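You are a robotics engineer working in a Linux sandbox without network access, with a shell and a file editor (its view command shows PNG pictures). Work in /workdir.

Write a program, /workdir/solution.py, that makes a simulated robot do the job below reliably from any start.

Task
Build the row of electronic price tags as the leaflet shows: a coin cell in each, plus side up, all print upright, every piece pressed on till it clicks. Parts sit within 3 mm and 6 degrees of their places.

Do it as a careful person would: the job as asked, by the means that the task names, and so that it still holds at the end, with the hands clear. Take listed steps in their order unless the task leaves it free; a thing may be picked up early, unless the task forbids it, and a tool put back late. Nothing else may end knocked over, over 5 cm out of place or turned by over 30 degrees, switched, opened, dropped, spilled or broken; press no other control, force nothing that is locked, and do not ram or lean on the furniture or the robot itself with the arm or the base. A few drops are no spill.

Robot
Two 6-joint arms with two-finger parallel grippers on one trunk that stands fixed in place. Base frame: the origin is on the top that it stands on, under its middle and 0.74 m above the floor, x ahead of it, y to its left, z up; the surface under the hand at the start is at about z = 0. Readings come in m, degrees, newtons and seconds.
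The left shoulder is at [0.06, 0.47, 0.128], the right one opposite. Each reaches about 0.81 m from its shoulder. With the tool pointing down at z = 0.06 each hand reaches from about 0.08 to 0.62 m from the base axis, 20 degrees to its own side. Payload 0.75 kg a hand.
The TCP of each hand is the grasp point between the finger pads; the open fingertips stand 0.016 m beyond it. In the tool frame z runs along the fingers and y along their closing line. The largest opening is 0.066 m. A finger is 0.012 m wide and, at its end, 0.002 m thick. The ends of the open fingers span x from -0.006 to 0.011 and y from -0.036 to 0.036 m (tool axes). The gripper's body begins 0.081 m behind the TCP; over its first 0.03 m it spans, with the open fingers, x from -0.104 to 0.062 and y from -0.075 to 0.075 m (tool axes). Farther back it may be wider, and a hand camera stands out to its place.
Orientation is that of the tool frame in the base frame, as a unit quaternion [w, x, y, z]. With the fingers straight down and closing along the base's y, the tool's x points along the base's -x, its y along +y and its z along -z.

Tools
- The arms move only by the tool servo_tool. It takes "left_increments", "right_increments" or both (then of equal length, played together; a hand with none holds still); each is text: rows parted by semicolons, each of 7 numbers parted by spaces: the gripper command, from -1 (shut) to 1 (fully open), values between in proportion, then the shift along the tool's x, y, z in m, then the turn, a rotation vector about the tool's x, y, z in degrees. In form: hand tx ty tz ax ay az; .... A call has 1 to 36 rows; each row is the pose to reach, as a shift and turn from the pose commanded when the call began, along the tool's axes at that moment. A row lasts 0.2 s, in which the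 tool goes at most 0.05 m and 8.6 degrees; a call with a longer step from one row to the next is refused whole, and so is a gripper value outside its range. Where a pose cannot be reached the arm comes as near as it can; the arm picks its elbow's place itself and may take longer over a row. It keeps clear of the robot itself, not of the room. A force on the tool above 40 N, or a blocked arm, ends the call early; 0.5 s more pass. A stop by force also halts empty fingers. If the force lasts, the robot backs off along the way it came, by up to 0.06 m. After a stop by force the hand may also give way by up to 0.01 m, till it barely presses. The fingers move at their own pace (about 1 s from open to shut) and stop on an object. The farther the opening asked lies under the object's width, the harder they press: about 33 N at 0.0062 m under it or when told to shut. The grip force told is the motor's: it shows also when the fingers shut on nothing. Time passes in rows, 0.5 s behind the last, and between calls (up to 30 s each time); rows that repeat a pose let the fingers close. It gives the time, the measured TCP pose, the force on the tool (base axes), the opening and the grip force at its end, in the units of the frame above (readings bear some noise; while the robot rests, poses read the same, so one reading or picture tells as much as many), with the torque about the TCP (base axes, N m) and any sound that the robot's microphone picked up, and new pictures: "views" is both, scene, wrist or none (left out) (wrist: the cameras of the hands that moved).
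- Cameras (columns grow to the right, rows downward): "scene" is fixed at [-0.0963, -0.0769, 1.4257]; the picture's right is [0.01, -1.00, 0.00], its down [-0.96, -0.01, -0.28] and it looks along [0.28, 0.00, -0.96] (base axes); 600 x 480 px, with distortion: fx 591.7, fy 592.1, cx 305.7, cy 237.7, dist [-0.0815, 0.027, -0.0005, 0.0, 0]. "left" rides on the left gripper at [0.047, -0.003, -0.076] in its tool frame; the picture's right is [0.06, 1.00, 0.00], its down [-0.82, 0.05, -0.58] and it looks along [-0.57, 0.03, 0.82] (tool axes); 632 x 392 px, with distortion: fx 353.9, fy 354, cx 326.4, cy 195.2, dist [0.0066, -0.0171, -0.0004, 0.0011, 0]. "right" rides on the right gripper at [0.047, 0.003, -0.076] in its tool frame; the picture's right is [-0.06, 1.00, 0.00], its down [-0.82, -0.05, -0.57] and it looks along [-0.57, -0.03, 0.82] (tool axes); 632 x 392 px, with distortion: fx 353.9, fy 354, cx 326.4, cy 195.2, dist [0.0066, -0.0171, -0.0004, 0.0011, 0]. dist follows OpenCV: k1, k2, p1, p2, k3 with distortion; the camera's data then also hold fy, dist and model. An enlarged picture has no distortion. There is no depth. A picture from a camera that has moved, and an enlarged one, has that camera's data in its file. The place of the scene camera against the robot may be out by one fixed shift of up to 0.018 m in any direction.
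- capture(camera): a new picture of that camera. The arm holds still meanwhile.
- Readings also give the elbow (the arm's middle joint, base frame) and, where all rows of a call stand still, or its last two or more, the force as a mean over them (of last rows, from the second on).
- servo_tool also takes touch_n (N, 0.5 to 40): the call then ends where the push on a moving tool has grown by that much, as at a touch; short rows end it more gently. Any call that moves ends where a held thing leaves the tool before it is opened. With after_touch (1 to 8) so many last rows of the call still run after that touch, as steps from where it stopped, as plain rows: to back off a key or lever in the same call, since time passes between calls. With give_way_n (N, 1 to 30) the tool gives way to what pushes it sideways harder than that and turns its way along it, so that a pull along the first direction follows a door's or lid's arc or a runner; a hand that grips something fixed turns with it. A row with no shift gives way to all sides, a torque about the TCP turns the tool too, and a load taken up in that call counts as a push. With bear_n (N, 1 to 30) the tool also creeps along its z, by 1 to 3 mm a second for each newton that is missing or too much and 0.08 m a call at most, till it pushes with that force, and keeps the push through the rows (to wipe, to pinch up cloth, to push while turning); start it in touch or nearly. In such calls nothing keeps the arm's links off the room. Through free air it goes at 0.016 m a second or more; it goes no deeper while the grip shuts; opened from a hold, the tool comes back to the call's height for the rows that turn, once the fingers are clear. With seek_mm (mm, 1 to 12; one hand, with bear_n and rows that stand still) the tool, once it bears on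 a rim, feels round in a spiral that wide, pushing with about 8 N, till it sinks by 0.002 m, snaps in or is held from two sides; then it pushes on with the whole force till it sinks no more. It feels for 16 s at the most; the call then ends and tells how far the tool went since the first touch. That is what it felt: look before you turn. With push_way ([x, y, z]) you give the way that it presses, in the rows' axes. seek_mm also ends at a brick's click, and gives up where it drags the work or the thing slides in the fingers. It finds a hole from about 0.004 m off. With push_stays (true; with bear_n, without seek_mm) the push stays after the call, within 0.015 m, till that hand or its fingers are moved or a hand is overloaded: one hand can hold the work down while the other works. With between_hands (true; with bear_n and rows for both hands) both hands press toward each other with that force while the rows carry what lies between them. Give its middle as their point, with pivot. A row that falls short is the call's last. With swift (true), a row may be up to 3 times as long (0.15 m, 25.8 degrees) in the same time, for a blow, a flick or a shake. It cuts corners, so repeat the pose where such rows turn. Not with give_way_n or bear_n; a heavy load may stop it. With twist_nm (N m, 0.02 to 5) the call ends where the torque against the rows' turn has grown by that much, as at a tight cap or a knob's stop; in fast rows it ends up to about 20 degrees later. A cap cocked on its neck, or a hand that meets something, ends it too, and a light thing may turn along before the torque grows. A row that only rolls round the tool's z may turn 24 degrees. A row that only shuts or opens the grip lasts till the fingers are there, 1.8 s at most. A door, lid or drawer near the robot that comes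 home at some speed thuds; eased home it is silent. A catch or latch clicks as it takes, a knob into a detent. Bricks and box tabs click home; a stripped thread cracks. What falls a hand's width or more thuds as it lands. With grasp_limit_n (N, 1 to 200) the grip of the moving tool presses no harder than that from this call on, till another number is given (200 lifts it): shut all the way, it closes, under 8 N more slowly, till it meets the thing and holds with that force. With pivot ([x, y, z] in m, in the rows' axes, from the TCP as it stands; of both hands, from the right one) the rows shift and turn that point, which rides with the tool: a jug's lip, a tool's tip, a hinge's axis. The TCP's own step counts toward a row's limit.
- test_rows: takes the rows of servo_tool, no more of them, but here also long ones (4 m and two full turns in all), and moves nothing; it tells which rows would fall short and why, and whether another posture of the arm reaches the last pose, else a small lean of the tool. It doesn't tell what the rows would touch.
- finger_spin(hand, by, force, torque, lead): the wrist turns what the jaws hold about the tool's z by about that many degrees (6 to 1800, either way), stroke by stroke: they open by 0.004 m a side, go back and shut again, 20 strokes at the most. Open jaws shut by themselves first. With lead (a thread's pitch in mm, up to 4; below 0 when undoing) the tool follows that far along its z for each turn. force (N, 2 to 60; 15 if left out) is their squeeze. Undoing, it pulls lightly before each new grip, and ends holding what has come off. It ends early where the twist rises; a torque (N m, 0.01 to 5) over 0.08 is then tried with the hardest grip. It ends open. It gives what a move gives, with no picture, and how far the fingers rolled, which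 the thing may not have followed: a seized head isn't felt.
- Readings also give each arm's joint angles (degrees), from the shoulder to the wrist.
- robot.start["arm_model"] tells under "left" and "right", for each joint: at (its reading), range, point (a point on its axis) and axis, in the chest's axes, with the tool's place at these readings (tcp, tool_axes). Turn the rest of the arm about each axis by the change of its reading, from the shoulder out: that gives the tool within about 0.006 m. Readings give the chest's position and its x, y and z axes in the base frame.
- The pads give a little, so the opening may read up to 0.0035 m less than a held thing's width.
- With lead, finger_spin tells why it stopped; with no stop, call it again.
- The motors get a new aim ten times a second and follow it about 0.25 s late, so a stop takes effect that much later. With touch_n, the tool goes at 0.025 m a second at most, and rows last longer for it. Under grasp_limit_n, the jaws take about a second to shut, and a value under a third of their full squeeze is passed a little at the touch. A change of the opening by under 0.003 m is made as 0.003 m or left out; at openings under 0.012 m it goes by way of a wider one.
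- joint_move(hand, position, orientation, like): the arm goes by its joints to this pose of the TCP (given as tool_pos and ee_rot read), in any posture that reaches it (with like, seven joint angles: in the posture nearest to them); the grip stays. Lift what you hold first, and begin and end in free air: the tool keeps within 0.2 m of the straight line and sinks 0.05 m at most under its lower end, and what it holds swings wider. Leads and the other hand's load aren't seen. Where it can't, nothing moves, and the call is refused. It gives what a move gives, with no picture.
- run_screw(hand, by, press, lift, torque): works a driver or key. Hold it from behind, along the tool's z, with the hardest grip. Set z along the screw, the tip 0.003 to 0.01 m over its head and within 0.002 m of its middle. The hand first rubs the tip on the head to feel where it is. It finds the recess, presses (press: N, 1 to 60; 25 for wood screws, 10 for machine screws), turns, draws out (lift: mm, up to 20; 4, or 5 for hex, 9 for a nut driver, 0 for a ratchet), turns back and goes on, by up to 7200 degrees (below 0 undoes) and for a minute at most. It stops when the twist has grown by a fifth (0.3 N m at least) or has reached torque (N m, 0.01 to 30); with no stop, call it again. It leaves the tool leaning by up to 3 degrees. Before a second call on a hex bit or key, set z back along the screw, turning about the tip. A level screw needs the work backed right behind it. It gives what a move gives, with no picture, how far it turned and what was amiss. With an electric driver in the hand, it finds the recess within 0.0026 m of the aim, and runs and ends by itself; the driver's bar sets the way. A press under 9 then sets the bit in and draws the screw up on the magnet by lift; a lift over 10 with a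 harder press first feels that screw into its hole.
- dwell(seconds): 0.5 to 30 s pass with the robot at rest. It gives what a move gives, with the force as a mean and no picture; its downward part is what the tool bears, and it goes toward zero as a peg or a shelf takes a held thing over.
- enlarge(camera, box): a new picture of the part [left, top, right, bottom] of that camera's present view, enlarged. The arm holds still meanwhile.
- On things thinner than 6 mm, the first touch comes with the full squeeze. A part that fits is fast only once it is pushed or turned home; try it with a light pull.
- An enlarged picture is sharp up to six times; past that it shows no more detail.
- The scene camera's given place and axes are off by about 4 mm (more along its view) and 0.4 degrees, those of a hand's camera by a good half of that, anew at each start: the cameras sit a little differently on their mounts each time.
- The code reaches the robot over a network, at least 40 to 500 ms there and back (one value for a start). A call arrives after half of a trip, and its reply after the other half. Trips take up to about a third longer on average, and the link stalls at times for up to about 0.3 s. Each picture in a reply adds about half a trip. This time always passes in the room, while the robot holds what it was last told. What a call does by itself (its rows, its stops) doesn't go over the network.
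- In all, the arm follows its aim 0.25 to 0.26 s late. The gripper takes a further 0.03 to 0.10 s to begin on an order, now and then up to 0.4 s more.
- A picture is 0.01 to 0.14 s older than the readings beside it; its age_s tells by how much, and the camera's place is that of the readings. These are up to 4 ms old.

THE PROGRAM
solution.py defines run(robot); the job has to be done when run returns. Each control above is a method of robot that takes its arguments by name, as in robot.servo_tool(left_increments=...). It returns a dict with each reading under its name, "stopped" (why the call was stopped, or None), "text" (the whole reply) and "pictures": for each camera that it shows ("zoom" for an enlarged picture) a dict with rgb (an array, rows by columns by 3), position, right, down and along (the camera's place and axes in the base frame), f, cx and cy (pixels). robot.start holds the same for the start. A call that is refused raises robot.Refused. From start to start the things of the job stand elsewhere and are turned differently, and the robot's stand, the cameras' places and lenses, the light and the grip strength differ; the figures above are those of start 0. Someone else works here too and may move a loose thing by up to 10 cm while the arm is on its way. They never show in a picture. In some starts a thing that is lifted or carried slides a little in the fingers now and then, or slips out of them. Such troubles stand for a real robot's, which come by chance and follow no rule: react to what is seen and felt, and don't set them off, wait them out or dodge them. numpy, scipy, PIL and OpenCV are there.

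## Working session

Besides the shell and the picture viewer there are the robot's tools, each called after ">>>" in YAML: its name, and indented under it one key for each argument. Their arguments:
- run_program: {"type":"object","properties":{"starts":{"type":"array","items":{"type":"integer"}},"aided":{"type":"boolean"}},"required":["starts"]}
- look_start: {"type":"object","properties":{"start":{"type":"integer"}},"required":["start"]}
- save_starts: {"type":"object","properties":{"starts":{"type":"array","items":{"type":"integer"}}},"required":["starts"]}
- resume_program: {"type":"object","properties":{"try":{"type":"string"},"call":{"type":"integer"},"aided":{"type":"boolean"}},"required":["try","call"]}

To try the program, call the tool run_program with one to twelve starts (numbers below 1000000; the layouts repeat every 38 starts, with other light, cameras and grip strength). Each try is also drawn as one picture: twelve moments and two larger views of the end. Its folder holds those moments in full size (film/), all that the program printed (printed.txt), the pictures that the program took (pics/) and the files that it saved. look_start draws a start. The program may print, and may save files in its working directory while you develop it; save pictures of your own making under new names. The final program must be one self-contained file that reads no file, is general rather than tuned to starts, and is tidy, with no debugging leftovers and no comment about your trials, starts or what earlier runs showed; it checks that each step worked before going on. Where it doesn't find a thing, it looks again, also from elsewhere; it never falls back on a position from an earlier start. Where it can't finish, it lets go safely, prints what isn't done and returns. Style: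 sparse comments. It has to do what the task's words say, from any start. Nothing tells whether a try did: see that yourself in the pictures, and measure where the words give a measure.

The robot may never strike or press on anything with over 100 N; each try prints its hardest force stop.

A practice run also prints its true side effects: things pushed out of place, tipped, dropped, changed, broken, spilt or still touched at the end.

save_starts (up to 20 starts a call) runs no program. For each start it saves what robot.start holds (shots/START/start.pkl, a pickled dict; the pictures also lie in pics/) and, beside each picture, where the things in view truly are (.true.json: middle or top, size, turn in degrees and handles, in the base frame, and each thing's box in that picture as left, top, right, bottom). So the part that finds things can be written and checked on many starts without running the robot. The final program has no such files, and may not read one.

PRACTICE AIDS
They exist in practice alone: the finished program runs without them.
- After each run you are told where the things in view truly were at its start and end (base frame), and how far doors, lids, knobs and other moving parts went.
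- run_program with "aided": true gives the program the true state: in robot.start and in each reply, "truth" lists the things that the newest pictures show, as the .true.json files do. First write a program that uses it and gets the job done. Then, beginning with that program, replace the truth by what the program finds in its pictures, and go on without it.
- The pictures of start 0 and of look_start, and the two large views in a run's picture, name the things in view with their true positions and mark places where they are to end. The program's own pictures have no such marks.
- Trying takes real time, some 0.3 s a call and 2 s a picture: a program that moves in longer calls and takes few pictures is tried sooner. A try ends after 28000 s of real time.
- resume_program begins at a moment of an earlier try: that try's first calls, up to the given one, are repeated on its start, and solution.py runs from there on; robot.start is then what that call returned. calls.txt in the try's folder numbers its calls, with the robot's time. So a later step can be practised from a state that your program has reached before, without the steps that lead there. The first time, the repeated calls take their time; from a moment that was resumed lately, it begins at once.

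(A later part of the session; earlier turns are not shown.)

```bash
cd /workdir && ls -la src dev && wc -l src/*.py && cat dev/build.sh
```

```text
dev:
total 2308
drwxr-xr-x 2 agent agent    4096 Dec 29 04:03 .
drwxr-xr-x 9 agent agent    4096 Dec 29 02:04 ..
-rw-r--r-- 1 agent agent     783 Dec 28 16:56 a2.py
-rw-r--r-- 1 agent agent     601 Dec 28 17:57 a3.py
-rw-r--r-- 1 agent agent    1560 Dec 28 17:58 a4.py
-rwxr-xr-x 1 agent agent     183 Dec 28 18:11 build.sh
-rw-r--r-- 1 agent agent    4997 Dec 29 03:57 cal.py
-rw-r--r-- 1 agent agent    1485 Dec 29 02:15 cal2.py
-rw-r--r-- 1 agent agent    1496 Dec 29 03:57 cal3.py
-rw-r--r-- 1 agent agent    5016 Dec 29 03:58 cal4.py
-rw-r--r-- 1 agent agent    1018 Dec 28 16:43 e1.py
-rw-r--r-- 1 agent agent     607 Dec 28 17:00 e2.py
-rw-r--r-- 1 agent agent    1145 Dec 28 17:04 e3.py
-rw-r--r-- 1 agent agent    2683 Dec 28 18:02 e4.py
-rw-r--r-- 1 agent agent    1649 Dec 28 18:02 karm.py
-rw-r--r-- 1 agent agent    2839 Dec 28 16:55 kin.py
-rwxr-xr-x 1 agent agent     239 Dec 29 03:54 lg.sh
-rw-r--r-- 1 agent agent    3439 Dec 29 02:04 lib.py
-rw-r--r-- 1 agent agent    1140 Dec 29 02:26 log.py
-rw-r--r-- 1 agent agent 1757925 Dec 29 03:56 m.png
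-rw-r--r-- 1 agent agent  410749 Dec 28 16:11 m2.png
-rw-r--r-- 1 agent agent    8476 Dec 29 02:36 mock.py
-rw-r--r-- 1 agent agent     610 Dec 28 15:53 mont.py
-rw-r--r-- 1 agent agent     944 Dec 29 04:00 mv.py
-rw-r--r-- 1 agent agent     335 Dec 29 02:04 pv.py
-rw-r--r-- 1 agent agent    1560 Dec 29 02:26 rec.py
-rw-r--r-- 1 agent agent    1636 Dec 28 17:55 rect.py
-rw-r--r-- 1 agent agent    1876 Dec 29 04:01 sv.py
-rw-r--r-- 1 agent agent     761 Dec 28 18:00 t1.py
-rw-r--r-- 1 agent agent     368 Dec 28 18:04 t2.py
-rw-r--r-- 1 agent agent     670 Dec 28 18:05 t3.py
-rw-r--r-- 1 agent agent    1103 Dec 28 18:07 t4.py
-rw-r--r-- 1 agent agent    1006 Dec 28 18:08 t5.py
-rw-r--r-- 1 agent agent    1637 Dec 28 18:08 t6.py
-rw-r--r-- 1 agent agent     787 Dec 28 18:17 t7.py
-rw-r--r-- 1 agent agent    1325 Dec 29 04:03 t8.py
-rw-r--r-- 1 agent agent     746 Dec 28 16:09 tab.py
-rw-r--r-- 1 agent agent    1307 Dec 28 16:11 tab2.py
-rw-r--r-- 1 agent agent    4543 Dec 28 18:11 x1.py
-rw-r--r-- 1 agent agent     907 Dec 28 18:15 x2.py
-rw-r--r-- 1 agent agent    1280 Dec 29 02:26 x3.py
-rw-r--r-- 1 agent agent    2139 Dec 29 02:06 x4.py
-rw-r--r-- 1 agent agent    1678 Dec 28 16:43 xlib.py

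src:
total 76
drwxr-xr-x 2 agent agent  4096 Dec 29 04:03 .
drwxr-xr-x 9 agent agent  4096 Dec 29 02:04 ..
-rw-r--r-- 1 agent agent  1890 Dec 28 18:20 a_base.py
-rw-r--r-- 1 agent agent  6315 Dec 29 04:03 b_models.py
-rw-r--r-- 1 agent agent  9093 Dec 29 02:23 c_fit.py
-rw-r--r-- 1 agent agent  2813 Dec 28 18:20 d_belief.py
-rw-r--r-- 1 agent agent  8828 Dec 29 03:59 e_arm.py
-rw-r--r-- 1 agent agent  3283 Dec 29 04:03 f_room.py
-rw-r--r-- 1 agent agent  5145 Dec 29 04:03 g_find.py
-rw-r--r-- 1 agent agent 14905 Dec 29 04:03 h_job.py
   94 src/a_base.py
  114 src/b_models.py
  181 src/c_fit.py
   80 src/d_belief.py
  181 src/e_arm.py
   62 src/f_room.py
  103 src/g_find.py
  312 src/h_job.py
 1127 total
#!/bin/bash
# build.sh [extra dev files]: concatenates src into solution.py
cd /workdir; cat src/[a-z]_*.py "$@" > solution.py; python3 -m py_compile solution.py && wc -l solution.py
```

```bash
cd /workdir && cat src/a_base.py src/b_models.py
```

```text
"""Builds the row of electronic price tags with two arms and their hand cameras."""
import cv2
import numpy as np
from scipy import linalg, ndimage
from scipy.spatial.transform import Rotation

MM = 0.001
DEG = np.pi / 180
EX, EY, EZ = np.eye(3)
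RNG = np.random.default_rng(0)
norm = np.linalg.norm


# ---------------------------------------------------------------- poses

def rot(v):
    return Rotation.from_rotvec(v).as_matrix()


def rotvec(R):
    return Rotation.from_matrix(R[:3, :3]).as_rotvec()


def rz(a):
    c, s = np.cos(a), np.sin(a)
    return np.array([[c, -s, 0], [s, c, 0], [0, 0, 1]])


def ry(a):
    c, s = np.cos(a), np.sin(a)
    return np.array([[c, 0, s], [0, 1, 0], [-s, 0, c]])


def pose(p=(0, 0, 0), R=None):
    T = np.eye(4)
    T[:3, 3] = p
    if R is not None:
        T[:3, :3] = R
    return T


def flat(x, y, z=0.0, yaw=0.0):
    return pose((x, y, z), rz(yaw))


def inv(T):
    return pose(-T[:3, :3].T @ T[:3, 3], T[:3, :3].T)


def apply(T, P):
    return np.asarray(P) @ T[:3, :3].T + T[:3, 3]


def twist(x):
    return pose(x[:3], rot(x[3:]))


def offset(A, B):
    """Shift and turn from A to B in A's axes."""
    D = inv(A) @ B
    return np.r_[D[:3, 3], rotvec(D)]


def adjoint(T):
    """Maps a small motion in T's own axes to one in the outer axes."""
    A = np.zeros((6, 6))
    A[:3, :3] = A[3:, 3:] = T[:3, :3]
    A[:3, 3:] = np.cross(T[:3, 3], T[:3, :3].T).T
    return A


def raised(T, dz):
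    return pose(EZ * dz) @ T


def yaw_of(T):
    return np.arctan2(T[1, 0], T[0, 0])


def tilt_of(T):
    return np.arccos(np.clip(T[2, 2], -1, 1))


def first(items):
    return items[0]


def wrap(a):
    return (a + np.pi) % (2 * np.pi) - np.pi


def spread(xy, z, tilt, yaw):
    """Covariance of a pose from deviations in mm and degrees."""
    return np.diag([xy * MM, xy * MM, z * MM, tilt * DEG, tilt * DEG, yaw * DEG]) ** 2


# ---------------------------------------------------------------- shapes of the parts
# Part frame: origin under the middle, x to the row's right, y to the print's top. Sizes in mm.

COLOUR = {k: np.array(v, float) for k, v in dict(
    wood=(180, 130, 82), mat=(60, 60, 57), stand=(88, 86, 82), paper=(215, 203, 185),
    rib=(140, 150, 182), floor=(118, 127, 156), white=(200, 192, 172), tray=(172, 164, 148),
    ring=(50, 48, 48), board=(38, 108, 52), chip=(38, 34, 32), gold=(215, 175, 75),
    screen=(185, 183, 163), header=(58, 56, 54), plus=(88, 86, 82), pink=(210, 70, 128),
    yellow=(220, 184, 48), orange=(215, 108, 42), green=(52, 135, 66), red=(180, 42, 36),
    black=(52, 51, 50), post=(34, 33, 32), star=(215, 150, 50), steel=(-1, -0.95, -0.87)).items()}
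SHINES = (55, 190)  # steel mirrors the room: its colour is a negative share of either of these
SIDE_SHADE = 0.62


def box(x0, x1, y0, y1, z0, z1, colour):
    return np.array([x0, y0, z0]) * MM, np.array([x1, y1, z1]) * MM, None, colour


def tube(x, inner, outer, z0, z1, colour):
    return box(x - outer, x + outer, -outer, outer, z0, z1, colour)[:2] + (inner * MM, colour)


def frame(hx, hy, wall, z0, z1, colour):
    return [box(-hx, hx, hy - wall, hy, z0, z1, colour), box(-hx, hx, -hy, wall - hy, z0, z1, colour),
            box(-hx, wall - hx, -hy, hy, z0, z1, colour), box(hx - wall, hx, -hy, hy, z0, z1, colour)]


class Shape:
    """Upright boxes and tubes, with points along their edges; blurs only add colour."""

    def __init__(self, solids, blurs=()):
        edges = [e for s in solids for e in self.edges_of(*s[:3])]
        self.solids = solids = [*solids, *blurs]
        self.lo = np.array([s[0] for s in solids])
        self.hi = np.array([s[1] for s in solids])
        self.colours = np.array([COLOUR[s[3]] for s in solids])
        self.size = self.hi.max(0) - self.lo.min(0)
        self.corners = np.array([(-1, -1, 0), (1, -1, 0), (1, 1, 0), (-1, 1, 0)]) * self.size / 2
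        self.points = np.vstack([e[0] for e in edges])
        self.tangents = np.vstack([e[1] for e in edges])

    @staticmethod
    def edges_of(lo, hi, inner):
        levels = (lo[2], hi[2]) if hi[2] - lo[2] > 1.2 * MM else (hi[2],)
        if inner is not None:
            a = np.arange(48) * np.pi / 24
            c, s, mid = np.cos(a), np.sin(a), (lo + hi) / 2
            for r in filter(None, (inner, (hi[0] - lo[0]) / 2)):
                for z in levels:
                    yield np.c_[mid[0] + r * c, mid[1] + r * s, z + 0 * a], np.c_[-s, c, 0 * a]
            return
        for k in range(3):
            n = int((hi[k] - lo[k]) / (1.7 * MM))
            if n < (4 if k == 2 else 2):
                continue
            along = np.linspace(lo[k], hi[k], n + 2)[1:-1]
            ends = [(lo[0], hi[0]), (lo[1], hi[1]), levels]
            ends[k] = (0,)
            for corner in [(x, y, z) for x in ends[0] for y in ends[1] for z in ends[2]]:
                t = np.eye(3)[k]
                yield corner + along[:, None] * t, np.tile(t, (n, 1))

    def cast(self, origin, rays):
        """Distance and colour of each ray's first hit; inf where it misses."""
        rays = np.where(np.abs(rays) < 1e-9, 1e-9, rays)
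        best, colour = np.full(len(rays), np.inf), np.zeros((len(rays), 3))
        recip = 1 / rays.T
        for (lo, hi, inner, _), tint in zip(self.solids, self.colours):
            a, b = (lo - origin)[:, None] * recip, (hi - origin)[:, None] * recip
            near, far = np.minimum(a, b), np.maximum(a, b)
            enter, leave = near.max(0), far.min(0)
            if inner is not None:
                o, d2 = (origin - (lo + hi) / 2)[:2], (rays[:, :2] ** 2).sum(1)
                mid = -(rays[:, :2] @ o) / d2
                miss2 = o @ o - mid ** 2 * d2
                half, hole = (np.sqrt(np.maximum(r * r - miss2, 0) / d2) for r in ((hi[0] - lo[0]) / 2, inner))
                enter, leave = np.maximum(near[2], mid - half), np.minimum(far[2], mid + half)
                enter = np.where(np.abs(enter - mid) < hole, mid + hole, enter)
            hit = (enter < leave) & (enter > 0) & (enter < best)
            best[hit] = enter[hit]
            colour[hit] = tint * np.where(enter[hit] > near[2][hit], SIDE_SHADE, 1.0)[:, None]
        return best, colour


RAIL_FLOOR, CELL_SEAT, FRONT_SEAT, RING_X, STAND_TOP = 4.0, 3.0, 9.0, -12.0, 13.0
TAG_X, STOP_X, CELL_X = (-135.0, -57.0, 57.0, 135.0), (-185.0, 185.0), (-75.0, -25.0, 25.0, 75.0)
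RIB_X = [side * x for x in (18, 96, 174, 196) for side in (-1, 1)]
FRONTS = ("orange", "green", "red", "black")
SHAPES = {
    "rail": Shape([box(-198.6, 198.6, -22.1, 22.1, 0, 3.65, "floor"),
                   box(-198.6, 198.6, 20.2, 22.5, 3.65, 6.3, "rib"), box(-198.6, 198.6, -22.5, -20.2, 3.65, 6.3, "rib")]
                  + [box(x - 2.1, x + 2.1, -20.2, 20.2, 3.65, 6, "rib") for x in RIB_X]),
    "back": Shape(frame(36, 19, 2, 0, 10.75, "white")
                  + [box(-34, 34, -17, 17, 0, 2, "tray"), tube(RING_X, 12.9, 15.05, 2, 5.6, "ring"),
                     tube(RING_X, 0, 12.91, 2, 3, "white"), box(-19, -5, -2.45, 2.45, 2.5, 3.1, "gold"),
                     box(5.35, 33.45, -15.1, 15.1, 2, 3.8, "board"), box(13.6, 24.15, -5.35, 4.9, 3.8, 3.9, "chip")]),
    "cell": Shape([tube(0, 0, 12.2, 0.4, 4.8, "steel"),
                   box(-4.8, 4.8, 1.8, 4.5, 4.8, 5, "plus"), box(-1.35, 1.35, -1.7, 8, 4.8, 5, "plus")]),
    "stand": Shape([box(-100, 100, -20, 20, 0, 4, "stand")] + [tube(x, 0, 8.5, 4, STAND_TOP, "post") for x in CELL_X]),
    "flag": Shape([box(-15, 15, -19.1, 19.1, 0, 15.5, "pink"), box(-14.3, 14.3, 15.5, 18.1, 15.5, 15.6, "white")],
                  [tube(0, 0, 10.5, 15.5, 15.6, "star")]),
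    "stop": Shape([box(-7.65, 7.65, -18.85, 18.85, 0, 15.3, "yellow")]),
    **{colour: Shape([box(-35.95, 35.95, -18.85, 18.85, 2, 8.5, colour), box(-33.2, 33.2, -16.2, 16.2, 0, 2, colour),
                      box(-30.1, 30.1, -14.6, 5.75, 8.2, 8.6, "screen"), box(-30.1, 30.1, 5.75, 14.55, 8.2, 8.6, "header")])
       for colour in FRONTS},
}


def from_above(shape, P):
    """Heights and colours of the shape over these points; the height is -inf beside it."""
    far, colour = shape.cast(EZ * 100, P - EZ * 100)
    return 100 - 100 * far, np.maximum(colour, -SHINES[1] * colour)
```

```bash
cd /workdir && cat src/c_fit.py src/d_belief.py
```

```text
# ---------------------------------------------------------------- fitting shapes to a picture

TIP = np.array([0.003, 0, 0.016])
# One finger's outline in the tool frame, y counted from its pad.
FINGER = np.array([[-13, 0, -52], [-1.9, 0, 16], [8.3, 0, 16], [8.5, 2, 16], [13.7, 24.7, -19.5],
                   [17, 26, -19.5], [17, 90, -19.5], [-13, 90, -52]]) * MM


def finger_outlines(gap):
    return [(FINGER + EY * gap / 2) * (1, side, 1) for side in (1, -1)]


class View:
    """A hand camera's picture. Poses in it are in the tool frame."""

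    def __init__(self, picture, mount, gap):
        self.rgb = picture["rgb"].astype(np.float32)
        self.f = np.array([picture["f"], picture.get("fy", picture["f"])])
        self.centre = np.array([picture["cx"], picture["cy"]])
        self.dist = np.array(picture.get("dist", np.zeros(5)), float)
        self.gap = gap
        self.sharp = cv2.GaussianBlur(self.rgb, (0, 0), 0.7)
        self.soft = cv2.GaussianBlur(self.rgb, (0, 0), 2.5)
        self.set_mount(mount)

    def set_mount(self, mount):
        self.mount, self.to_camera = mount, inv(mount)
        hidden = np.zeros(self.rgb.shape[:2], np.uint8)
        for outline in finger_outlines(self.gap):
            Q = apply(self.to_camera, outline)
            cv2.fillPoly(hidden, [np.int32(Q[:, :2] / Q[:, 2:] * self.f + self.centre)], 1)
        hidden[[0, -1]] = hidden[:, [0, -1]] = 1
        self.clear = cv2.distanceTransform(1 - hidden, cv2.DIST_L2, 3)

    def project(self, P):
        Q = apply(self.to_camera, P)
        z = np.maximum(Q[..., 2], 1e-3)
        x, y = np.clip(Q[..., 0] / z, -1.5, 1.5), np.clip(Q[..., 1] / z, -1.5, 1.5)
        k1, k2, p1, p2, k3 = self.dist
        r2 = x * x + y * y
        k = 1 + r2 * (k1 + r2 * (k2 + r2 * k3))
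        return np.stack([x * k + 2 * p1 * x * y + p2 * (r2 + 2 * x * x),
                         y * k + p1 * (r2 + 2 * y * y) + 2 * p2 * x * y], -1) * self.f + self.centre

    @staticmethod
    def read(image, uv):
        return cv2.remap(image, uv.astype(np.float32), None, cv2.INTER_LINEAR)

    def sees(self, uv, margin=4):
        u = np.clip(uv[..., 0], 0, self.clear.shape[1] - 1).astype(int)
        v = np.clip(uv[..., 1], 0, self.clear.shape[0] - 1).astype(int)
        return self.clear[v, u] > margin


def contrast(a, b):
    return 2 * (a - b) / (a + b + 16)


def visible_edges(view, shape, T, others=()):
    """Edge points that show, with the colour steps expected across them over wood and over the mat."""
    P, t = apply(T, shape.points), shape.tangents @ T[:3, :3].T
    eye = view.mount[:3, 3]
    keep = view.sees(view.project(P)) & (norm(P - eye, axis=1) < 0.55)
    P, t, index = P[keep], t[keep], np.flatnonzero(keep)
    far = norm(P - eye, axis=1)
    ray = (P - eye) / far[:, None]
    across = np.cross(ray, t)
    length = norm(across, axis=1)
    across /= np.maximum(length, 1e-9)[:, None]
    rays = np.vstack([ray + across * px / view.f[0] for px in (0.05, -0.05, 1.5, -1.5)])
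    depth, colour = shape.cast(apply(inv(T), eye), rays @ T[:3, :3])
    depth, colour = depth.reshape(4, -1), colour.reshape(4, -1, 3)
    keep = (np.abs(depth[:2].min(0) - far) < 0.5 * MM) & (length > 0.3)
    keep &= (np.abs(colour[0] - colour[1]).sum(1) > 0.5) & (RNG.random(len(far)) < length * 0.16 / far + 0.15)
    P, index, across, ray, far = P[keep], index[keep], across[keep], ray[keep], far[keep]
    depth, colour, keep = depth[2:, keep], colour[2:, keep], np.ones(len(P), bool)
    rays = np.vstack([ray + across * px / view.f[0] for px in (1.5, -1.5, 4, -4)])
    for other, To in others:
        hit, tint = other.cast(apply(inv(To), eye), rays @ To[:3, :3])
        hit, tint = hit.reshape(4, -1), tint.reshape(4, -1, 3)
        keep &= hit[2:].min(0) > far - 2.5 * MM
        colour, depth = np.where((hit[:2] < depth)[..., None], tint[:2], colour), np.minimum(depth, hit[:2])
    steps = []
    for ground in ("wood", "mat"):
        for shine in SHINES if (colour < 0).any() else SHINES[:1]:
            sides = np.where(np.isinf(depth)[..., None], COLOUR[ground] * 0.85, np.maximum(colour, -shine * colour))
            steps.append(contrast(sides[0], sides[1]))
    steps = np.stack(steps, 1)
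    keep &= norm(steps, axis=2).max(1) > 0.15
    return shape.points[index[keep]], shape.tangents[index[keep]], across[keep] @ T[:3, :3], steps[keep]


class Edges:
    """How well the picture shows each expected edge, at offsets along the edge's normal."""

    def __init__(self, view, T, points, tangents, across, steps, reach):
        P, R = apply(T, points), T[:3, :3]
        self.uv = uv = view.project(P)
        moves = np.stack([view.project(P + R[:, k] * 1e-5) - uv for k in range(3)], -1) / 1e-5
        along = np.einsum("nik,nk->ni", moves, tangents)
        along /= norm(along, axis=1)[:, None]
        normal = np.c_[-along[:, 1], along[:, 0]]
        pull = np.einsum("ni,nik->nk", normal, moves)
        sign = np.sign((pull * across).sum(1))[:, None]
        self.normal, pull = normal * sign, pull * sign
        self.J = np.c_[pull, np.cross(points, pull)]
        self.reach = reach
        grid = uv[:, None] + np.arange(-reach - 1, reach + 2)[:, None] * self.normal[:, None]
        line = sum(view.read(view.sharp, grid + k * along[:, None]) for k in (-2, 0, 2)) / 3
        slope = line[:, 2:] - line[:, :-2]
        level = view.read(view.soft, grid[:, 1:-1]) + 8
        size = norm(steps, axis=2) + 1e-6
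        way = steps / size[..., None]
        step = slope / level
        match = np.einsum("nkc,ngc->nkg", step, way)
        stray = np.sqrt(np.maximum((step ** 2).sum(2)[..., None] - match ** 2, 0))
        score = np.clip(match - 0.6 * stray, 0, None) / (0.18 * size[:, None] + 0.03)
        ground = score.argmax(2)[..., None]
        self.score = np.tanh(score.max(2)) * view.sees(grid[:, 1:-1], 3)
        self.raw = np.take_along_axis(np.einsum("nkc,ngc->nkg", slope, way), ground, 2)[..., 0]

    def peaks(self):
        a, b, c = self.raw[:, :-2], self.raw[:, 1:-1], self.raw[:, 2:]
        is_peak = (b > a) & (b >= c)
        place = np.arange(1 - self.reach, self.reach) + 0.5 * (c - a) / np.where(is_peak, 2 * b - a - c, np.inf)
        return place, self.score[:, 1:-1] * is_peak

    def search(self, root):
        """The best small motion by ever narrower random draws; root is the prior's square root."""
        A, rows = self.J @ root, np.arange(len(self.J))
        drawn, width = np.zeros((1, 6)), np.eye(6) * 1.2
        for count, blur in ((1500, 0.16), (700, 0.1), (500, 0.06), (400, 0.04), (300, 0.02)):
            table = ndimage.maximum_filter1d(self.score, 1 + 2 * int(blur * self.reach), axis=1)
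            table = ndimage.gaussian_filter1d(table, 0.7 + blur * self.reach / 2, axis=1)
            table[:, [0, -1]] = 0
            x = np.vstack([drawn, drawn[RNG.integers(len(drawn), size=count)] + RNG.normal(size=(count, 6)) @ width])
            k = np.clip(np.rint(x @ A.T).astype(int) + self.reach, 0, 2 * self.reach)
            value = table[rows, k].mean(1) - 0.004 * (x ** 2).sum(1)
            drawn = x[np.argsort(-value)[:20]]
            width = np.linalg.cholesky(np.linalg.inv(A.T @ A / len(A) / (blur * self.reach / 2.5) ** 2 + 4 * np.eye(6))).T
        return root @ drawn[0]

    def refine(self, prior, mean):
        place, weight = self.peaks()
        x = np.zeros(6)
        for sigma in (2.2, 1.6, 1.2, 0.9, 0.8, 0.7):
            near = weight * np.exp(-0.5 * ((place - (self.J @ x)[:, None]) / sigma) ** 2)
            total = near.sum(1) + 1e-9
            w = total / (total + 0.15) / 2.0
            info, pull = self.J.T @ (self.J * w[:, None]), self.J.T @ (w * (near * place).sum(1) / total)
            x = np.linalg.solve(info + prior, pull + prior @ mean)
        self.found = (weight * (np.abs(place - (self.J @ x)[:, None]) < 1.5)).max(1) > 0.25
        return x, info, pull - info @ x


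class Fit:
    """Pose of a shape in a view, near a guess of known covariance."""

    def __init__(self, view, shape, guess, cov, others=()):
        root, prior = np.linalg.cholesky(cov), np.linalg.inv(cov)
        self.T, self.quality, self.count = guess, 0.0, 0
        for stage in range(4):
            if stage < 3:
                seen = visible_edges(view, shape, self.T, others)
            if len(seen[0]) < 12:
                self.quality = 0.0
                return
            if stage == 0:
                few = [a[::1 + len(a) // 350] for a in seen]
                reach = 2.5 * norm(Edges(view, self.T, *few, 2).J @ root, axis=1).mean()
                x = Edges(view, self.T, *few, int(np.clip(reach, 8, 70))).search(root)
            else:
                self.edges = Edges(view, self.T, *seen, 7)
                x, info, pull = self.edges.refine(prior, offset(self.T, guess))
                self.quality, self.count = self.edges.found.mean(), len(seen[0])
            self.T = self.T @ twist(x)
        self.middle = seen[0].mean(0)
        self.cov = np.linalg.inv(info + np.linalg.inv(spread(50, 50, 50, 50)))
        self.rest = self.cov @ pull


# ---------------------------------------------------------------- what is known of the things and the arms

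class Belief:
    """One Kalman filter over the arms' own errors and the poses of all things."""

    def __init__(self):
        self.P, self.members = np.zeros((0, 0)), []

    def add(self, member, cov):
        member.index = np.arange(len(self.P), len(self.P) + len(cov))
        self.P = linalg.block_diag(self.P, cov)
        self.members.append(member)

    def rows(self, *blocks):
        H = np.zeros((6, len(self.P)))
        for index, block in blocks:
            H[:, index] += block
        return H

    def spread(self, H):
        return H @ self.P @ H.T

    def assign(self, index, H, noise):
        """The errors at index become H times all errors, plus noise."""
        cross = H @ self.P
        self.P[index], self.P[:, index] = cross, cross.T
        self.P[np.ix_(index, index)] = cross @ H.T + noise

    def loosen(self, index, noise):
        self.P[np.ix_(index, index)] += noise

    def surprise(self, H, residual, noise):
        return residual @ np.linalg.solve(self.spread(H) + noise, residual)

    def update(self, H, residual, noise):
        cross = self.P @ H.T
        gain = np.linalg.solve(H @ cross + noise, cross.T).T
        self.P -= gain @ cross.T
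        self.P = (self.P + self.P.T) / 2
        step = gain @ residual
        for member in self.members:
            member.correct(step[member.index])


class Thing:
    """T is in the base frame, or in the frame of its carrier: an arm's tool or another thing."""

    def __init__(self, belief, kind, T, cov, carrier=None):
        self.belief, self.kind, self.shape, self.T, self.carrier = belief, kind, SHAPES[kind], T, carrier
        self.covered = False
        belief.add(self, cov)

    def correct(self, step):
        self.T = self.T @ twist(step)

    @property
    def pose(self):
        return self.T if self.carrier is None else self.carrier.pose @ self.T

    def near(self, point, distance):
        return norm(np.maximum(np.abs(apply(inv(self.pose), point)) - self.shape.size / 2, 0)[:2]) < distance

    def slopes(self):
        H = self.belief.rows((self.index, np.eye(6)))
        return H if self.carrier is None else H + adjoint(inv(self.T)) @ self.carrier.slopes()

    def seen_from(self, other):
        G = inv(other.pose) @ self.pose
        return G, self.slopes() - adjoint(inv(G)) @ other.slopes()

    def hand_over(self, carrier, noise):
        self.T, H = (self.pose, self.slopes()) if carrier is None else self.seen_from(carrier)
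        self.carrier = carrier
        self.belief.assign(self.index, H, noise)

    def reset(self, T, cov, carrier=None):
        self.T, self.carrier = T, carrier
        self.belief.assign(self.index, self.belief.rows(), cov)
```

```bash
cd /workdir && cat src/e_arm.py src/f_room.py src/g_find.py
```

```text
# ---------------------------------------------------------------- the arms

class Slipped(Exception):
    """A held part has left the fingers."""


class Linkage:
    LOW = np.array([-170, -100, 16, -170, -100, -172]) * DEG
    HIGH = np.array([170, 68, 175, 170, 123, 172]) * DEG

    def __init__(self, start, hand):
        model = start["arm_model"][hand]
        points = np.array(model["point"] + [model["tcp"]])[[1, 3, 5, 7]]
        links = np.diff(points, axis=0)
        self.shoulder = points[0] + start["chest position"]
        self.upper, self.fore, self.hand = norm(links, axis=1)
        self.crank = np.arctan2(np.cross(EZ, links[0]) @ model["axis"][1], links[0, 2]) - model["at"][1] * DEG

    def chain(self, q):
        """Tool pose, and a point and the direction of each joint's axis."""
        waist = rz(q[0])
        forearm = waist @ ry(q[1] + q[2])
        rolled = forearm @ rz(q[3])
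        R = rolled @ ry(q[4]) @ rz(q[5])
        elbow = self.shoulder + waist @ ry(q[1] + self.crank)[:, 2] * self.upper
        wrist = elbow + forearm[:, 2] * self.fore
        return (pose(wrist + R[:, 2] * self.hand, R), np.array([self.shoulder] * 2 + [elbow] + [wrist] * 3),
                np.array([EZ, waist[:, 1], waist[:, 1], forearm[:, 2], rolled[:, 1], R[:, 2]]))

    def forward(self, q):
        return self.chain(q)[0]

    def jacobian(self, q):
        """Motion of the tool in its own axes for each joint."""
        T, points, axes = self.chain(q)
        return np.c_[np.cross(axes, T[:3, 3] - points) @ T[:3, :3], axes @ T[:3, :3]].T

    def inverse(self, T):
        w = T[:3, 3] - T[:3, 2] * self.hand - self.shoulder
        d, a, b = norm(w), self.upper, self.fore
        bend = np.arccos(np.clip((d * d - a * a - b * b) / (2 * a * b), -1, 1))
        lift = np.arctan2(np.hypot(w[0], w[1]), w[2]) - np.arctan2(b * np.sin(bend), a + b * np.cos(bend))
        waist = np.arctan2(w[1], w[0])
        W = (rz(waist) @ ry(lift + bend)).T @ T[:3, :3]
        return np.array([waist, lift - self.crank, bend + self.crank, np.arctan2(W[1, 2], W[0, 2]),
                         np.arccos(np.clip(W[2, 2], -1, 1)), np.arctan2(W[2, 1], -W[2, 0])])

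    def sweep(self, q0, q1):
        """Joint rows between two postures, with the TCP on an arc round the shoulder."""
        ends = [self.forward(q)[:3, 3] - self.shoulder for q in (q0, q1)]
        a, b = (np.array([np.arctan2(p[1], p[0]), np.hypot(p[0], p[1]), p[2]]) for p in ends)
        turn = norm(self.jacobian((q0 + q1) / 2)[3:] @ (q1 - q0))
        count = int(max(norm((b - a) * (max(a[1], b[1]), 1, 1)) / 0.036, turn / (7 * DEG))) + 1
        rows = []
        for t in np.linspace(0, 1, count + 1)[1:]:
            T, (turn, reach, height) = self.forward(q0 + (q1 - q0) * t), a + (b - a) * t
            T[:3, 3] = self.shoulder + rz(turn) @ (reach, 0, height)
            rows.append(self.inverse(T))
        return rows


class Arm:
    """Its errors are fixed joint offsets, play that changes as it moves, and the camera's seat."""
    OFFSET = np.array([1.0, 0.8, 0.8, 2.0, 1.5, 3.0]) * DEG
    PLAY = np.array([0.2, 0.2, 0.25, 0.3, 0.3, 0.3]) * DEG
    FRICTION = np.array([0.27, 0.7, 0.35, 0.12, 0.15, 0.22]) * DEG
    STIFFNESS = np.array([43, 265, 227, 14, 37, 10.0])

    def __init__(self, robot, hand, belief):
        self.robot, self.hand, self.belief = robot, hand, belief
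        self.side = 1 if hand == "left" else -1
        self.link = Linkage(robot.start, hand)
        self.offsets, self.play, self.q = np.zeros(6), np.zeros(6), None
        self.held, self.touching, self.clicks = None, False, 0
        picture = robot.start["pictures"][hand]
        axes = Rotation.from_matrix(np.c_[picture["right"], picture["down"], picture["along"]]).as_matrix()
        self.mount = inv(self.read_pose(robot.start)) @ pose(picture["position"], axes)
        seat = adjoint(self.mount) @ spread(1.5, 1.5, 0.2, 0.2) @ adjoint(self.mount).T
        belief.add(self, linalg.block_diag(np.diag(self.OFFSET ** 2), np.diag(self.PLAY ** 2), seat))
        self.note(robot.start)
        self.aim, self.grip = self.q, 1.0
        self.lag = np.array([self.FRICTION, -self.FRICTION]) + np.array([0, 0.2, 0.55, 0, -0.1, 0]) * DEG

    def correct(self, step):
        self.offsets, self.play = self.offsets + step[:6], self.play + step[6:12]
        self.mount = twist(step[12:]) @ self.mount

    @property
    def error(self):
        return self.offsets + self.play

    @property
    def pose(self):
        return self.link.forward(self.q + self.error)

    def slopes(self):
        J = self.link.jacobian(self.q + self.error)
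        return self.belief.rows((self.index[:6], J), (self.index[6:12], J))

    def read_pose(self, reply):
        turn = Rotation.from_quat(np.roll(reply[self.hand + "_ee_rot"], -1))
        return pose(reply[self.hand + "_tool_pos"], turn.as_matrix())

    def note(self, reply):
        q = self.link.inverse(self.read_pose(reply))
        if self.q is not None:
            moved = np.abs(q - self.q)
            keep = np.exp(-(moved + 0.05 * moved.sum()) / (12 * DEG))
            self.play = self.play * keep
            index = self.index[6:12]
            self.belief.assign(index, self.belief.rows((index, np.diag(keep))), np.diag(self.PLAY ** 2 * (1 - keep ** 2)))
        self.q, self.reply, self.gap = q, reply, reply[self.hand + "_finger_gap"]
        self.clicks += any(line.startswith("heard") and ("snap" in line or "click" in line)
                           for line in reply["text"].splitlines())

    def servo(self, aims, grip=None, **options):
        """Plays rows of commanded joint angles; False if it was stopped."""
        self.grip = self.grip if grip is None else grip
        for first in range(0, len(aims), 36):
            chunk, start = aims[first:first + 36], self.link.forward(self.aim)
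            rows = [np.r_[self.grip, offset(start, self.link.forward(q)) / np.repeat([1, DEG], 3)] for q in chunk]
            text = ";".join(" ".join(f"{v:.6f}" for v in row) for row in rows)
            self.note(self.robot.servo_tool(**{self.hand + "_increments": text}, **options))
            self.aim = self.q if self.reply["stopped"] else chunk[-1]
            if self.held and self.gap < 0.016 + 0.5 * (self.held.shape.size[1] - 0.016):
                raise Slipped
            if self.reply["stopped"]:
                return False
        return True

    def aim_for(self, q, way=0):
        """The command that brings the joints to q against weight and friction, moving that way."""
        reach = norm((self.link.chain(q)[1][3] - self.link.shoulder)[:2])
        return q - self.lag.mean(0) + way * (self.lag[0] - self.lag[1]) / 2 - np.eye(6)[1] * 1.9 * DEG * reach

    def follow(self, path, grip=None):
        """Moves along rows of joint readings."""
        aims, slack, way, before = [], self.q, np.zeros(6), self.q
        for q in path:
            slack = np.clip(slack, q - 0.1 * DEG, q + 0.1 * DEG)
            way = (q - slack) / (0.1 * DEG)
            aims.append(self.aim_for(q, way))
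        if not self.servo(self.subdivided(aims + [aims[-1], self.aim_for(path[-1])]), grip):
            return False
        miss = np.clip(self.q - path[-1], -0.7 * DEG, 0.7 * DEG)
        if not self.touching:
            self.lag += 0.3 * miss * np.array([way < -0.9, way > 0.9]) * (np.abs(self.q - before) > 0.05 * DEG)
        return True

    def push(self, q, force):
        """Leans on what lies under the tool with about this force (base axes), from the posture q."""
        torque = self.link.jacobian(q)[:3].T @ (self.link.forward(q)[:3, :3].T @ force)
        aim = self.aim_for(q, np.clip(torque, -1, 1)) + torque / self.STIFFNESS
        return self.servo(self.subdivided(list(np.linspace(self.aim, aim, 6)[1:]) + [aim] * 3))

    def set_gap(self, gap):
        return self.servo([self.aim], grip=float(np.clip(gap / 0.033 - 1, -1, 1)))

    def subdivided(self, aims):
        rows, last = [], self.aim
        for q in aims:
            step = offset(self.link.forward(last), self.link.forward(q))
            count = int(max(norm(step[:3]) / 0.045, norm(step[3:]) / (8 * DEG))) + 1
            rows += list(np.linspace(last, q, count + 1)[1:])
            last = q
        return rows

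    def joints_for(self, T):
        return self.link.inverse(T) - self.error

    def straight(self, T, step=0.02, **options):
        start = self.pose
        change = offset(start, T)
        count = int(max(norm(change[:3]) / step, norm(change[3:]) / (5 * DEG))) + 1
        return self.follow([self.joints_for(start @ twist(change * t)) for t in np.linspace(0, 1, count + 1)[1:]], **options)

    def view(self):
        reply = self.robot.capture(camera=self.hand)
        return View(reply["pictures"][self.hand], self.mount, self.gap)


# ---------------------------------------------------------------- keeping clear of the room

MAP_STEP = 0.003
MAP_X, MAP_Y = np.arange(-0.15, 0.72, MAP_STEP), np.arange(-0.75, 0.75, MAP_STEP)
BOARD_TOP, BOARD_SLOPE = 0.265, np.tan(18 * DEG)
# Balls round the gripper: centre in the tool frame, and radius.
GRIPPER = np.array([(x, y, z, r) for z in (-0.09, -0.12) for x, y, r in (
    (-0.094, 0.02, 0.01), (-0.094, -0.02, 0.01), (-0.06, 0, 0.025), (0.052, 0.02, 0.012), (0.052, -0.02, 0.012),
    (0, 0.06, 0.02), (0, -0.06, 0.02))] + [(0.005, y, -0.02, 0.01) for y in (-0.045, 0.045)] + [(0, 0, -0.16, 0.045)])


class Room:
    """Boards that lean back behind the work, side walls, the mast and the arms' bases."""

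    def __init__(self, shoulders):
        self.shoulders = shoulders
        self.front = np.full(len(MAP_Y), 0.36)
        self.sides = [shoulders[1][1] - 0.15, shoulders[0][1] + 0.15]
        self.bare = np.zeros((len(MAP_X), len(MAP_Y)), bool)

    def clearance(self, arm, q):
        T, points, _ = arm.link.chain(q)
        shoulder, elbow, wrist = points[[0, 2, 3]]
        corner = shoulder + rz(q[0]) @ ry(q[1])[:, 2] * arm.link.upper * np.cos(arm.link.crank)
        x, y, z = np.vstack([apply(T, GRIPPER[:, :3]), wrist, (2 * wrist + elbow) / 3, corner]).T
        radius = np.r_[GRIPPER[:, 3], 0.045, 0.04, 0.04]
        board = np.maximum((np.interp(y, MAP_Y, self.front) + z * BOARD_SLOPE - x) * 0.95, z - BOARD_TOP)
        room = np.min([board, y - self.sides[0], self.sides[1] - y, np.hypot(x, y) - 0.025], axis=0) - radius
        hand = slice(len(GRIPPER))
        base = np.hypot(x[hand] - shoulder[0], y[hand] - shoulder[1]) - 0.075 - radius[hand]
        return min(room.min(), base.min(), (z - radius)[:14].min() - 0.015)

    def ease(self, arm, T):
        """How well the tool can work at T: 0 at best, below -3 not at all."""
        q = arm.link.inverse(T)
        margin = np.minimum(q - arm.link.LOW, arm.link.HIGH - q).min()
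        if margin < 7 * DEG or abs(q[3]) > 80 * DEG or abs(q[0]) > 120 * DEG:
            return -9.0
        return -max(0, 1 - self.clearance(arm, q) / 0.03) * 2 - max(0, 1 - (q[2] / DEG - 23) / 22)

    def route(self, arm, goal):
        """Joint rows to the goal, by way of points nearer the base where the direct sweep is tight."""
        link, start, best = arm.link, arm.q + arm.error, None

        def drawn(q, by):
            T = link.forward(q)
            out = (T[:3, 3] - link.shoulder) * (1, 1, 0)
            T[:3, 3] += out * (np.clip(0.31, norm(out) - by, norm(out) + by) / norm(out) - 1)
            return link.inverse(T)

        enough = min(0.025, self.clearance(arm, start) - 0.002, self.clearance(arm, goal) - 0.002)
        for first, last in ((0, 0), (0.05, 0), (0, 0.05), (0.06, 0.06), (0.12, 0.03), (0.03, 0.12), (0.12, 0.12), (0.3, 0.3)):
            vias = [start] + [drawn(q, by) for q, by in ((start, first), (goal, last)) if by] + [goal]
            rows = [q for a, b in zip(vias, vias[1:]) for q in link.sweep(a, b)]
            room = min(self.clearance(arm, q) for q in rows)
            if best is None or room > best[0] + 0.002:
                best = room, rows
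            if room > enough:
                break
        return [q - arm.error for q in best[1]]


# ---------------------------------------------------------------- finding things on the table

HALF_TURN = flat(0, 0, 0, np.pi)


def grid(xs, ys, z=0.0):
    return np.stack(np.meshgrid(xs, ys, z, indexing="ij"), -1)[:, :, 0]


def plan_view(view, tool, height):
    """The picture laid on the map, and how near (0 to 1) each cell is seen."""
    fine = [(axis[:, None] + np.array([-0.25, 0.25]) * MAP_STEP).ravel() for axis in (MAP_X, MAP_Y)]
    Q = apply(inv(tool), grid(*fine, height))
    uv, local = view.project(Q), apply(view.to_camera, Q)
    near = np.clip(1 - norm(local, axis=2) / 0.62, 0, 1) * view.sees(uv) * (local[..., 2] > 0.03)
    image = cv2.resize(view.read(view.sharp, uv), (len(MAP_Y), len(MAP_X)), interpolation=cv2.INTER_AREA)
    return image, np.minimum.reduce([near[i::2, j::2] for i in (0, 1) for j in (0, 1)])


def templates(group):
    """Top views of a group of (shape, pose) on wood and on the mat."""
    counts = 2 * np.rint(group[0][0].size[:2] / 2 / MAP_STEP + 1.5).astype(int) + 1
    P = grid(*((np.arange(3 * n) - (3 * n - 1) / 2) * MAP_STEP / 3 for n in counts))
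    for ground in ("wood", "mat"):
        image = np.tile(COLOUR[ground], (P[..., 0].size, 1))
        for shape, T in group:
            height, colour = from_above(shape, apply(inv(T), P.reshape(-1, 3)))
            image[height > -1] = colour[height > -1]
        yield np.float32(image.reshape(counts[0], 3, counts[1], 3, 3).mean((1, 3)))


def matches(image, seen, groups, yaws, least):
    """(score, name, pose) where a template fits the plan view, the best first."""
    if seen.sum() < 100:
        return []
    cells = np.argwhere(seen)
    patterns = {name: list(templates(group)) for name, group in groups.items()}
    image = np.dstack([np.where(seen[..., None], image, np.median(image[seen], axis=0)), seen]).astype(np.float32)
    found = []
    for yaw in yaws:
        R = rz(yaw)[:2, :2]
        turned = cells @ R
        lo = turned.min(0) - 3
        size = np.int32(turned.max(0) + 4 - lo)
        picture = cv2.warpAffine(image, np.c_[R[::-1, ::-1], (R @ lo)[::-1]], tuple(size[::-1]), flags=cv2.WARP_INVERSE_MAP | 1)
        colours = np.ascontiguousarray(picture[..., :3])
        for name, group in patterns.items():
            h, w = group[0].shape[:2]
            if h > size[0] or w > size[1]:
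                continue
            whole = cv2.blur(picture[..., 3], (w, h))[h // 2:size[0] - h // 2, w // 2:size[1] - w // 2] > 0.8
            for flip in (1,) if name in ("stop", "cell", "stand") else (1, -1):
                score = np.max([cv2.matchTemplate(colours, p[::flip, ::flip].copy(), cv2.TM_CCOEFF_NORMED) for p in group], 0) * whole
                for i, j in np.argwhere((score > least) & (score == cv2.dilate(score, np.ones((9, 9))))):
                    x, y = R @ (lo + (i + h // 2, j + w // 2)) * MAP_STEP + (MAP_X[0], MAP_Y[0])
                    found.append((score[i, j], name, flat(x, y, 0, yaw + np.pi * (flip < 0))))
    return sorted(found, key=first, reverse=True)


def likeness(view, kind, G):
    """Correlation of the colours seen on a part's top with its own."""
    shape = SHAPES[kind]
    P = grid(*(np.linspace(-0.47, 0.47, n) * size for n, size in zip((24, 30), shape.size))).reshape(-1, 3)
    P[:, 2], colours = from_above(shape, P)
    P, colours = P[P[:, 2] > 0], colours[P[:, 2] > 0]
    uv = view.project(apply(G, P))
    shown = view.sees(uv)
    if shown.mean() < 0.4:
        return 0.0
    return np.corrcoef(view.read(view.sharp, uv[None])[0][shown].ravel(), colours[shown].ravel())[0, 1]


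def family(kind):
    return FRONTS if kind in FRONTS else (kind,)


def detect(view, tool, kinds, taken):
    """(kind, fit) of loose parts in a view, apart from those at the points taken."""
    image, near = plan_view(view, tool, 0.01)
    groups = {kind: [(SHAPES[kind], np.eye(4))] for kind in kinds}
    found, tried, taken = [], [], list(taken)
    for score, kind, T in matches(image, near > 0.1, groups, np.arange(12) * 15 * DEG, 0.5):
        at = T[:2, 3]
        if len(tried) > 24 or any(norm(at - p[:2]) < 0.028 for p in taken):
            continue
        if any(kind in family(other) and norm(at - p) < 0.015 for other, p in tried):
            continue
        tried.append((kind, at))
        G = inv(tool) @ raised(T, 0.01 - 0.8 * SHAPES[kind].size[2])
        ray = apply(inv(G), view.mount[:3, 3])
        cov = spread(2, 1, 3, 6 if kind != "cell" else 40)
        cov[:3, :3] += np.outer(ray, ray) * 0.025 ** 2
        fits = [Fit(view, SHAPES[kind], G @ turn, adjoint(turn) @ cov @ adjoint(turn).T)
                for turn in [np.eye(4), HALF_TURN][:1 + (kind in ("flag", "cell"))]]
        alike, kind, fit = max(((likeness(view, k, fit.T), k, fit) for k in family(kind) for fit in fits), key=first)
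        trace("   candidate", kind, at.round(3), round(score, 2), round(fit.quality, 2), fit.count, round(alike, 2))
        if fit.quality > 0.7 and fit.count > 25 and (alike > 0.6 or kind == "cell"):
            fit.score = score
            found.append((kind, fit))
            taken.append(apply(tool, fit.T[:3, 3]))
    return found
```

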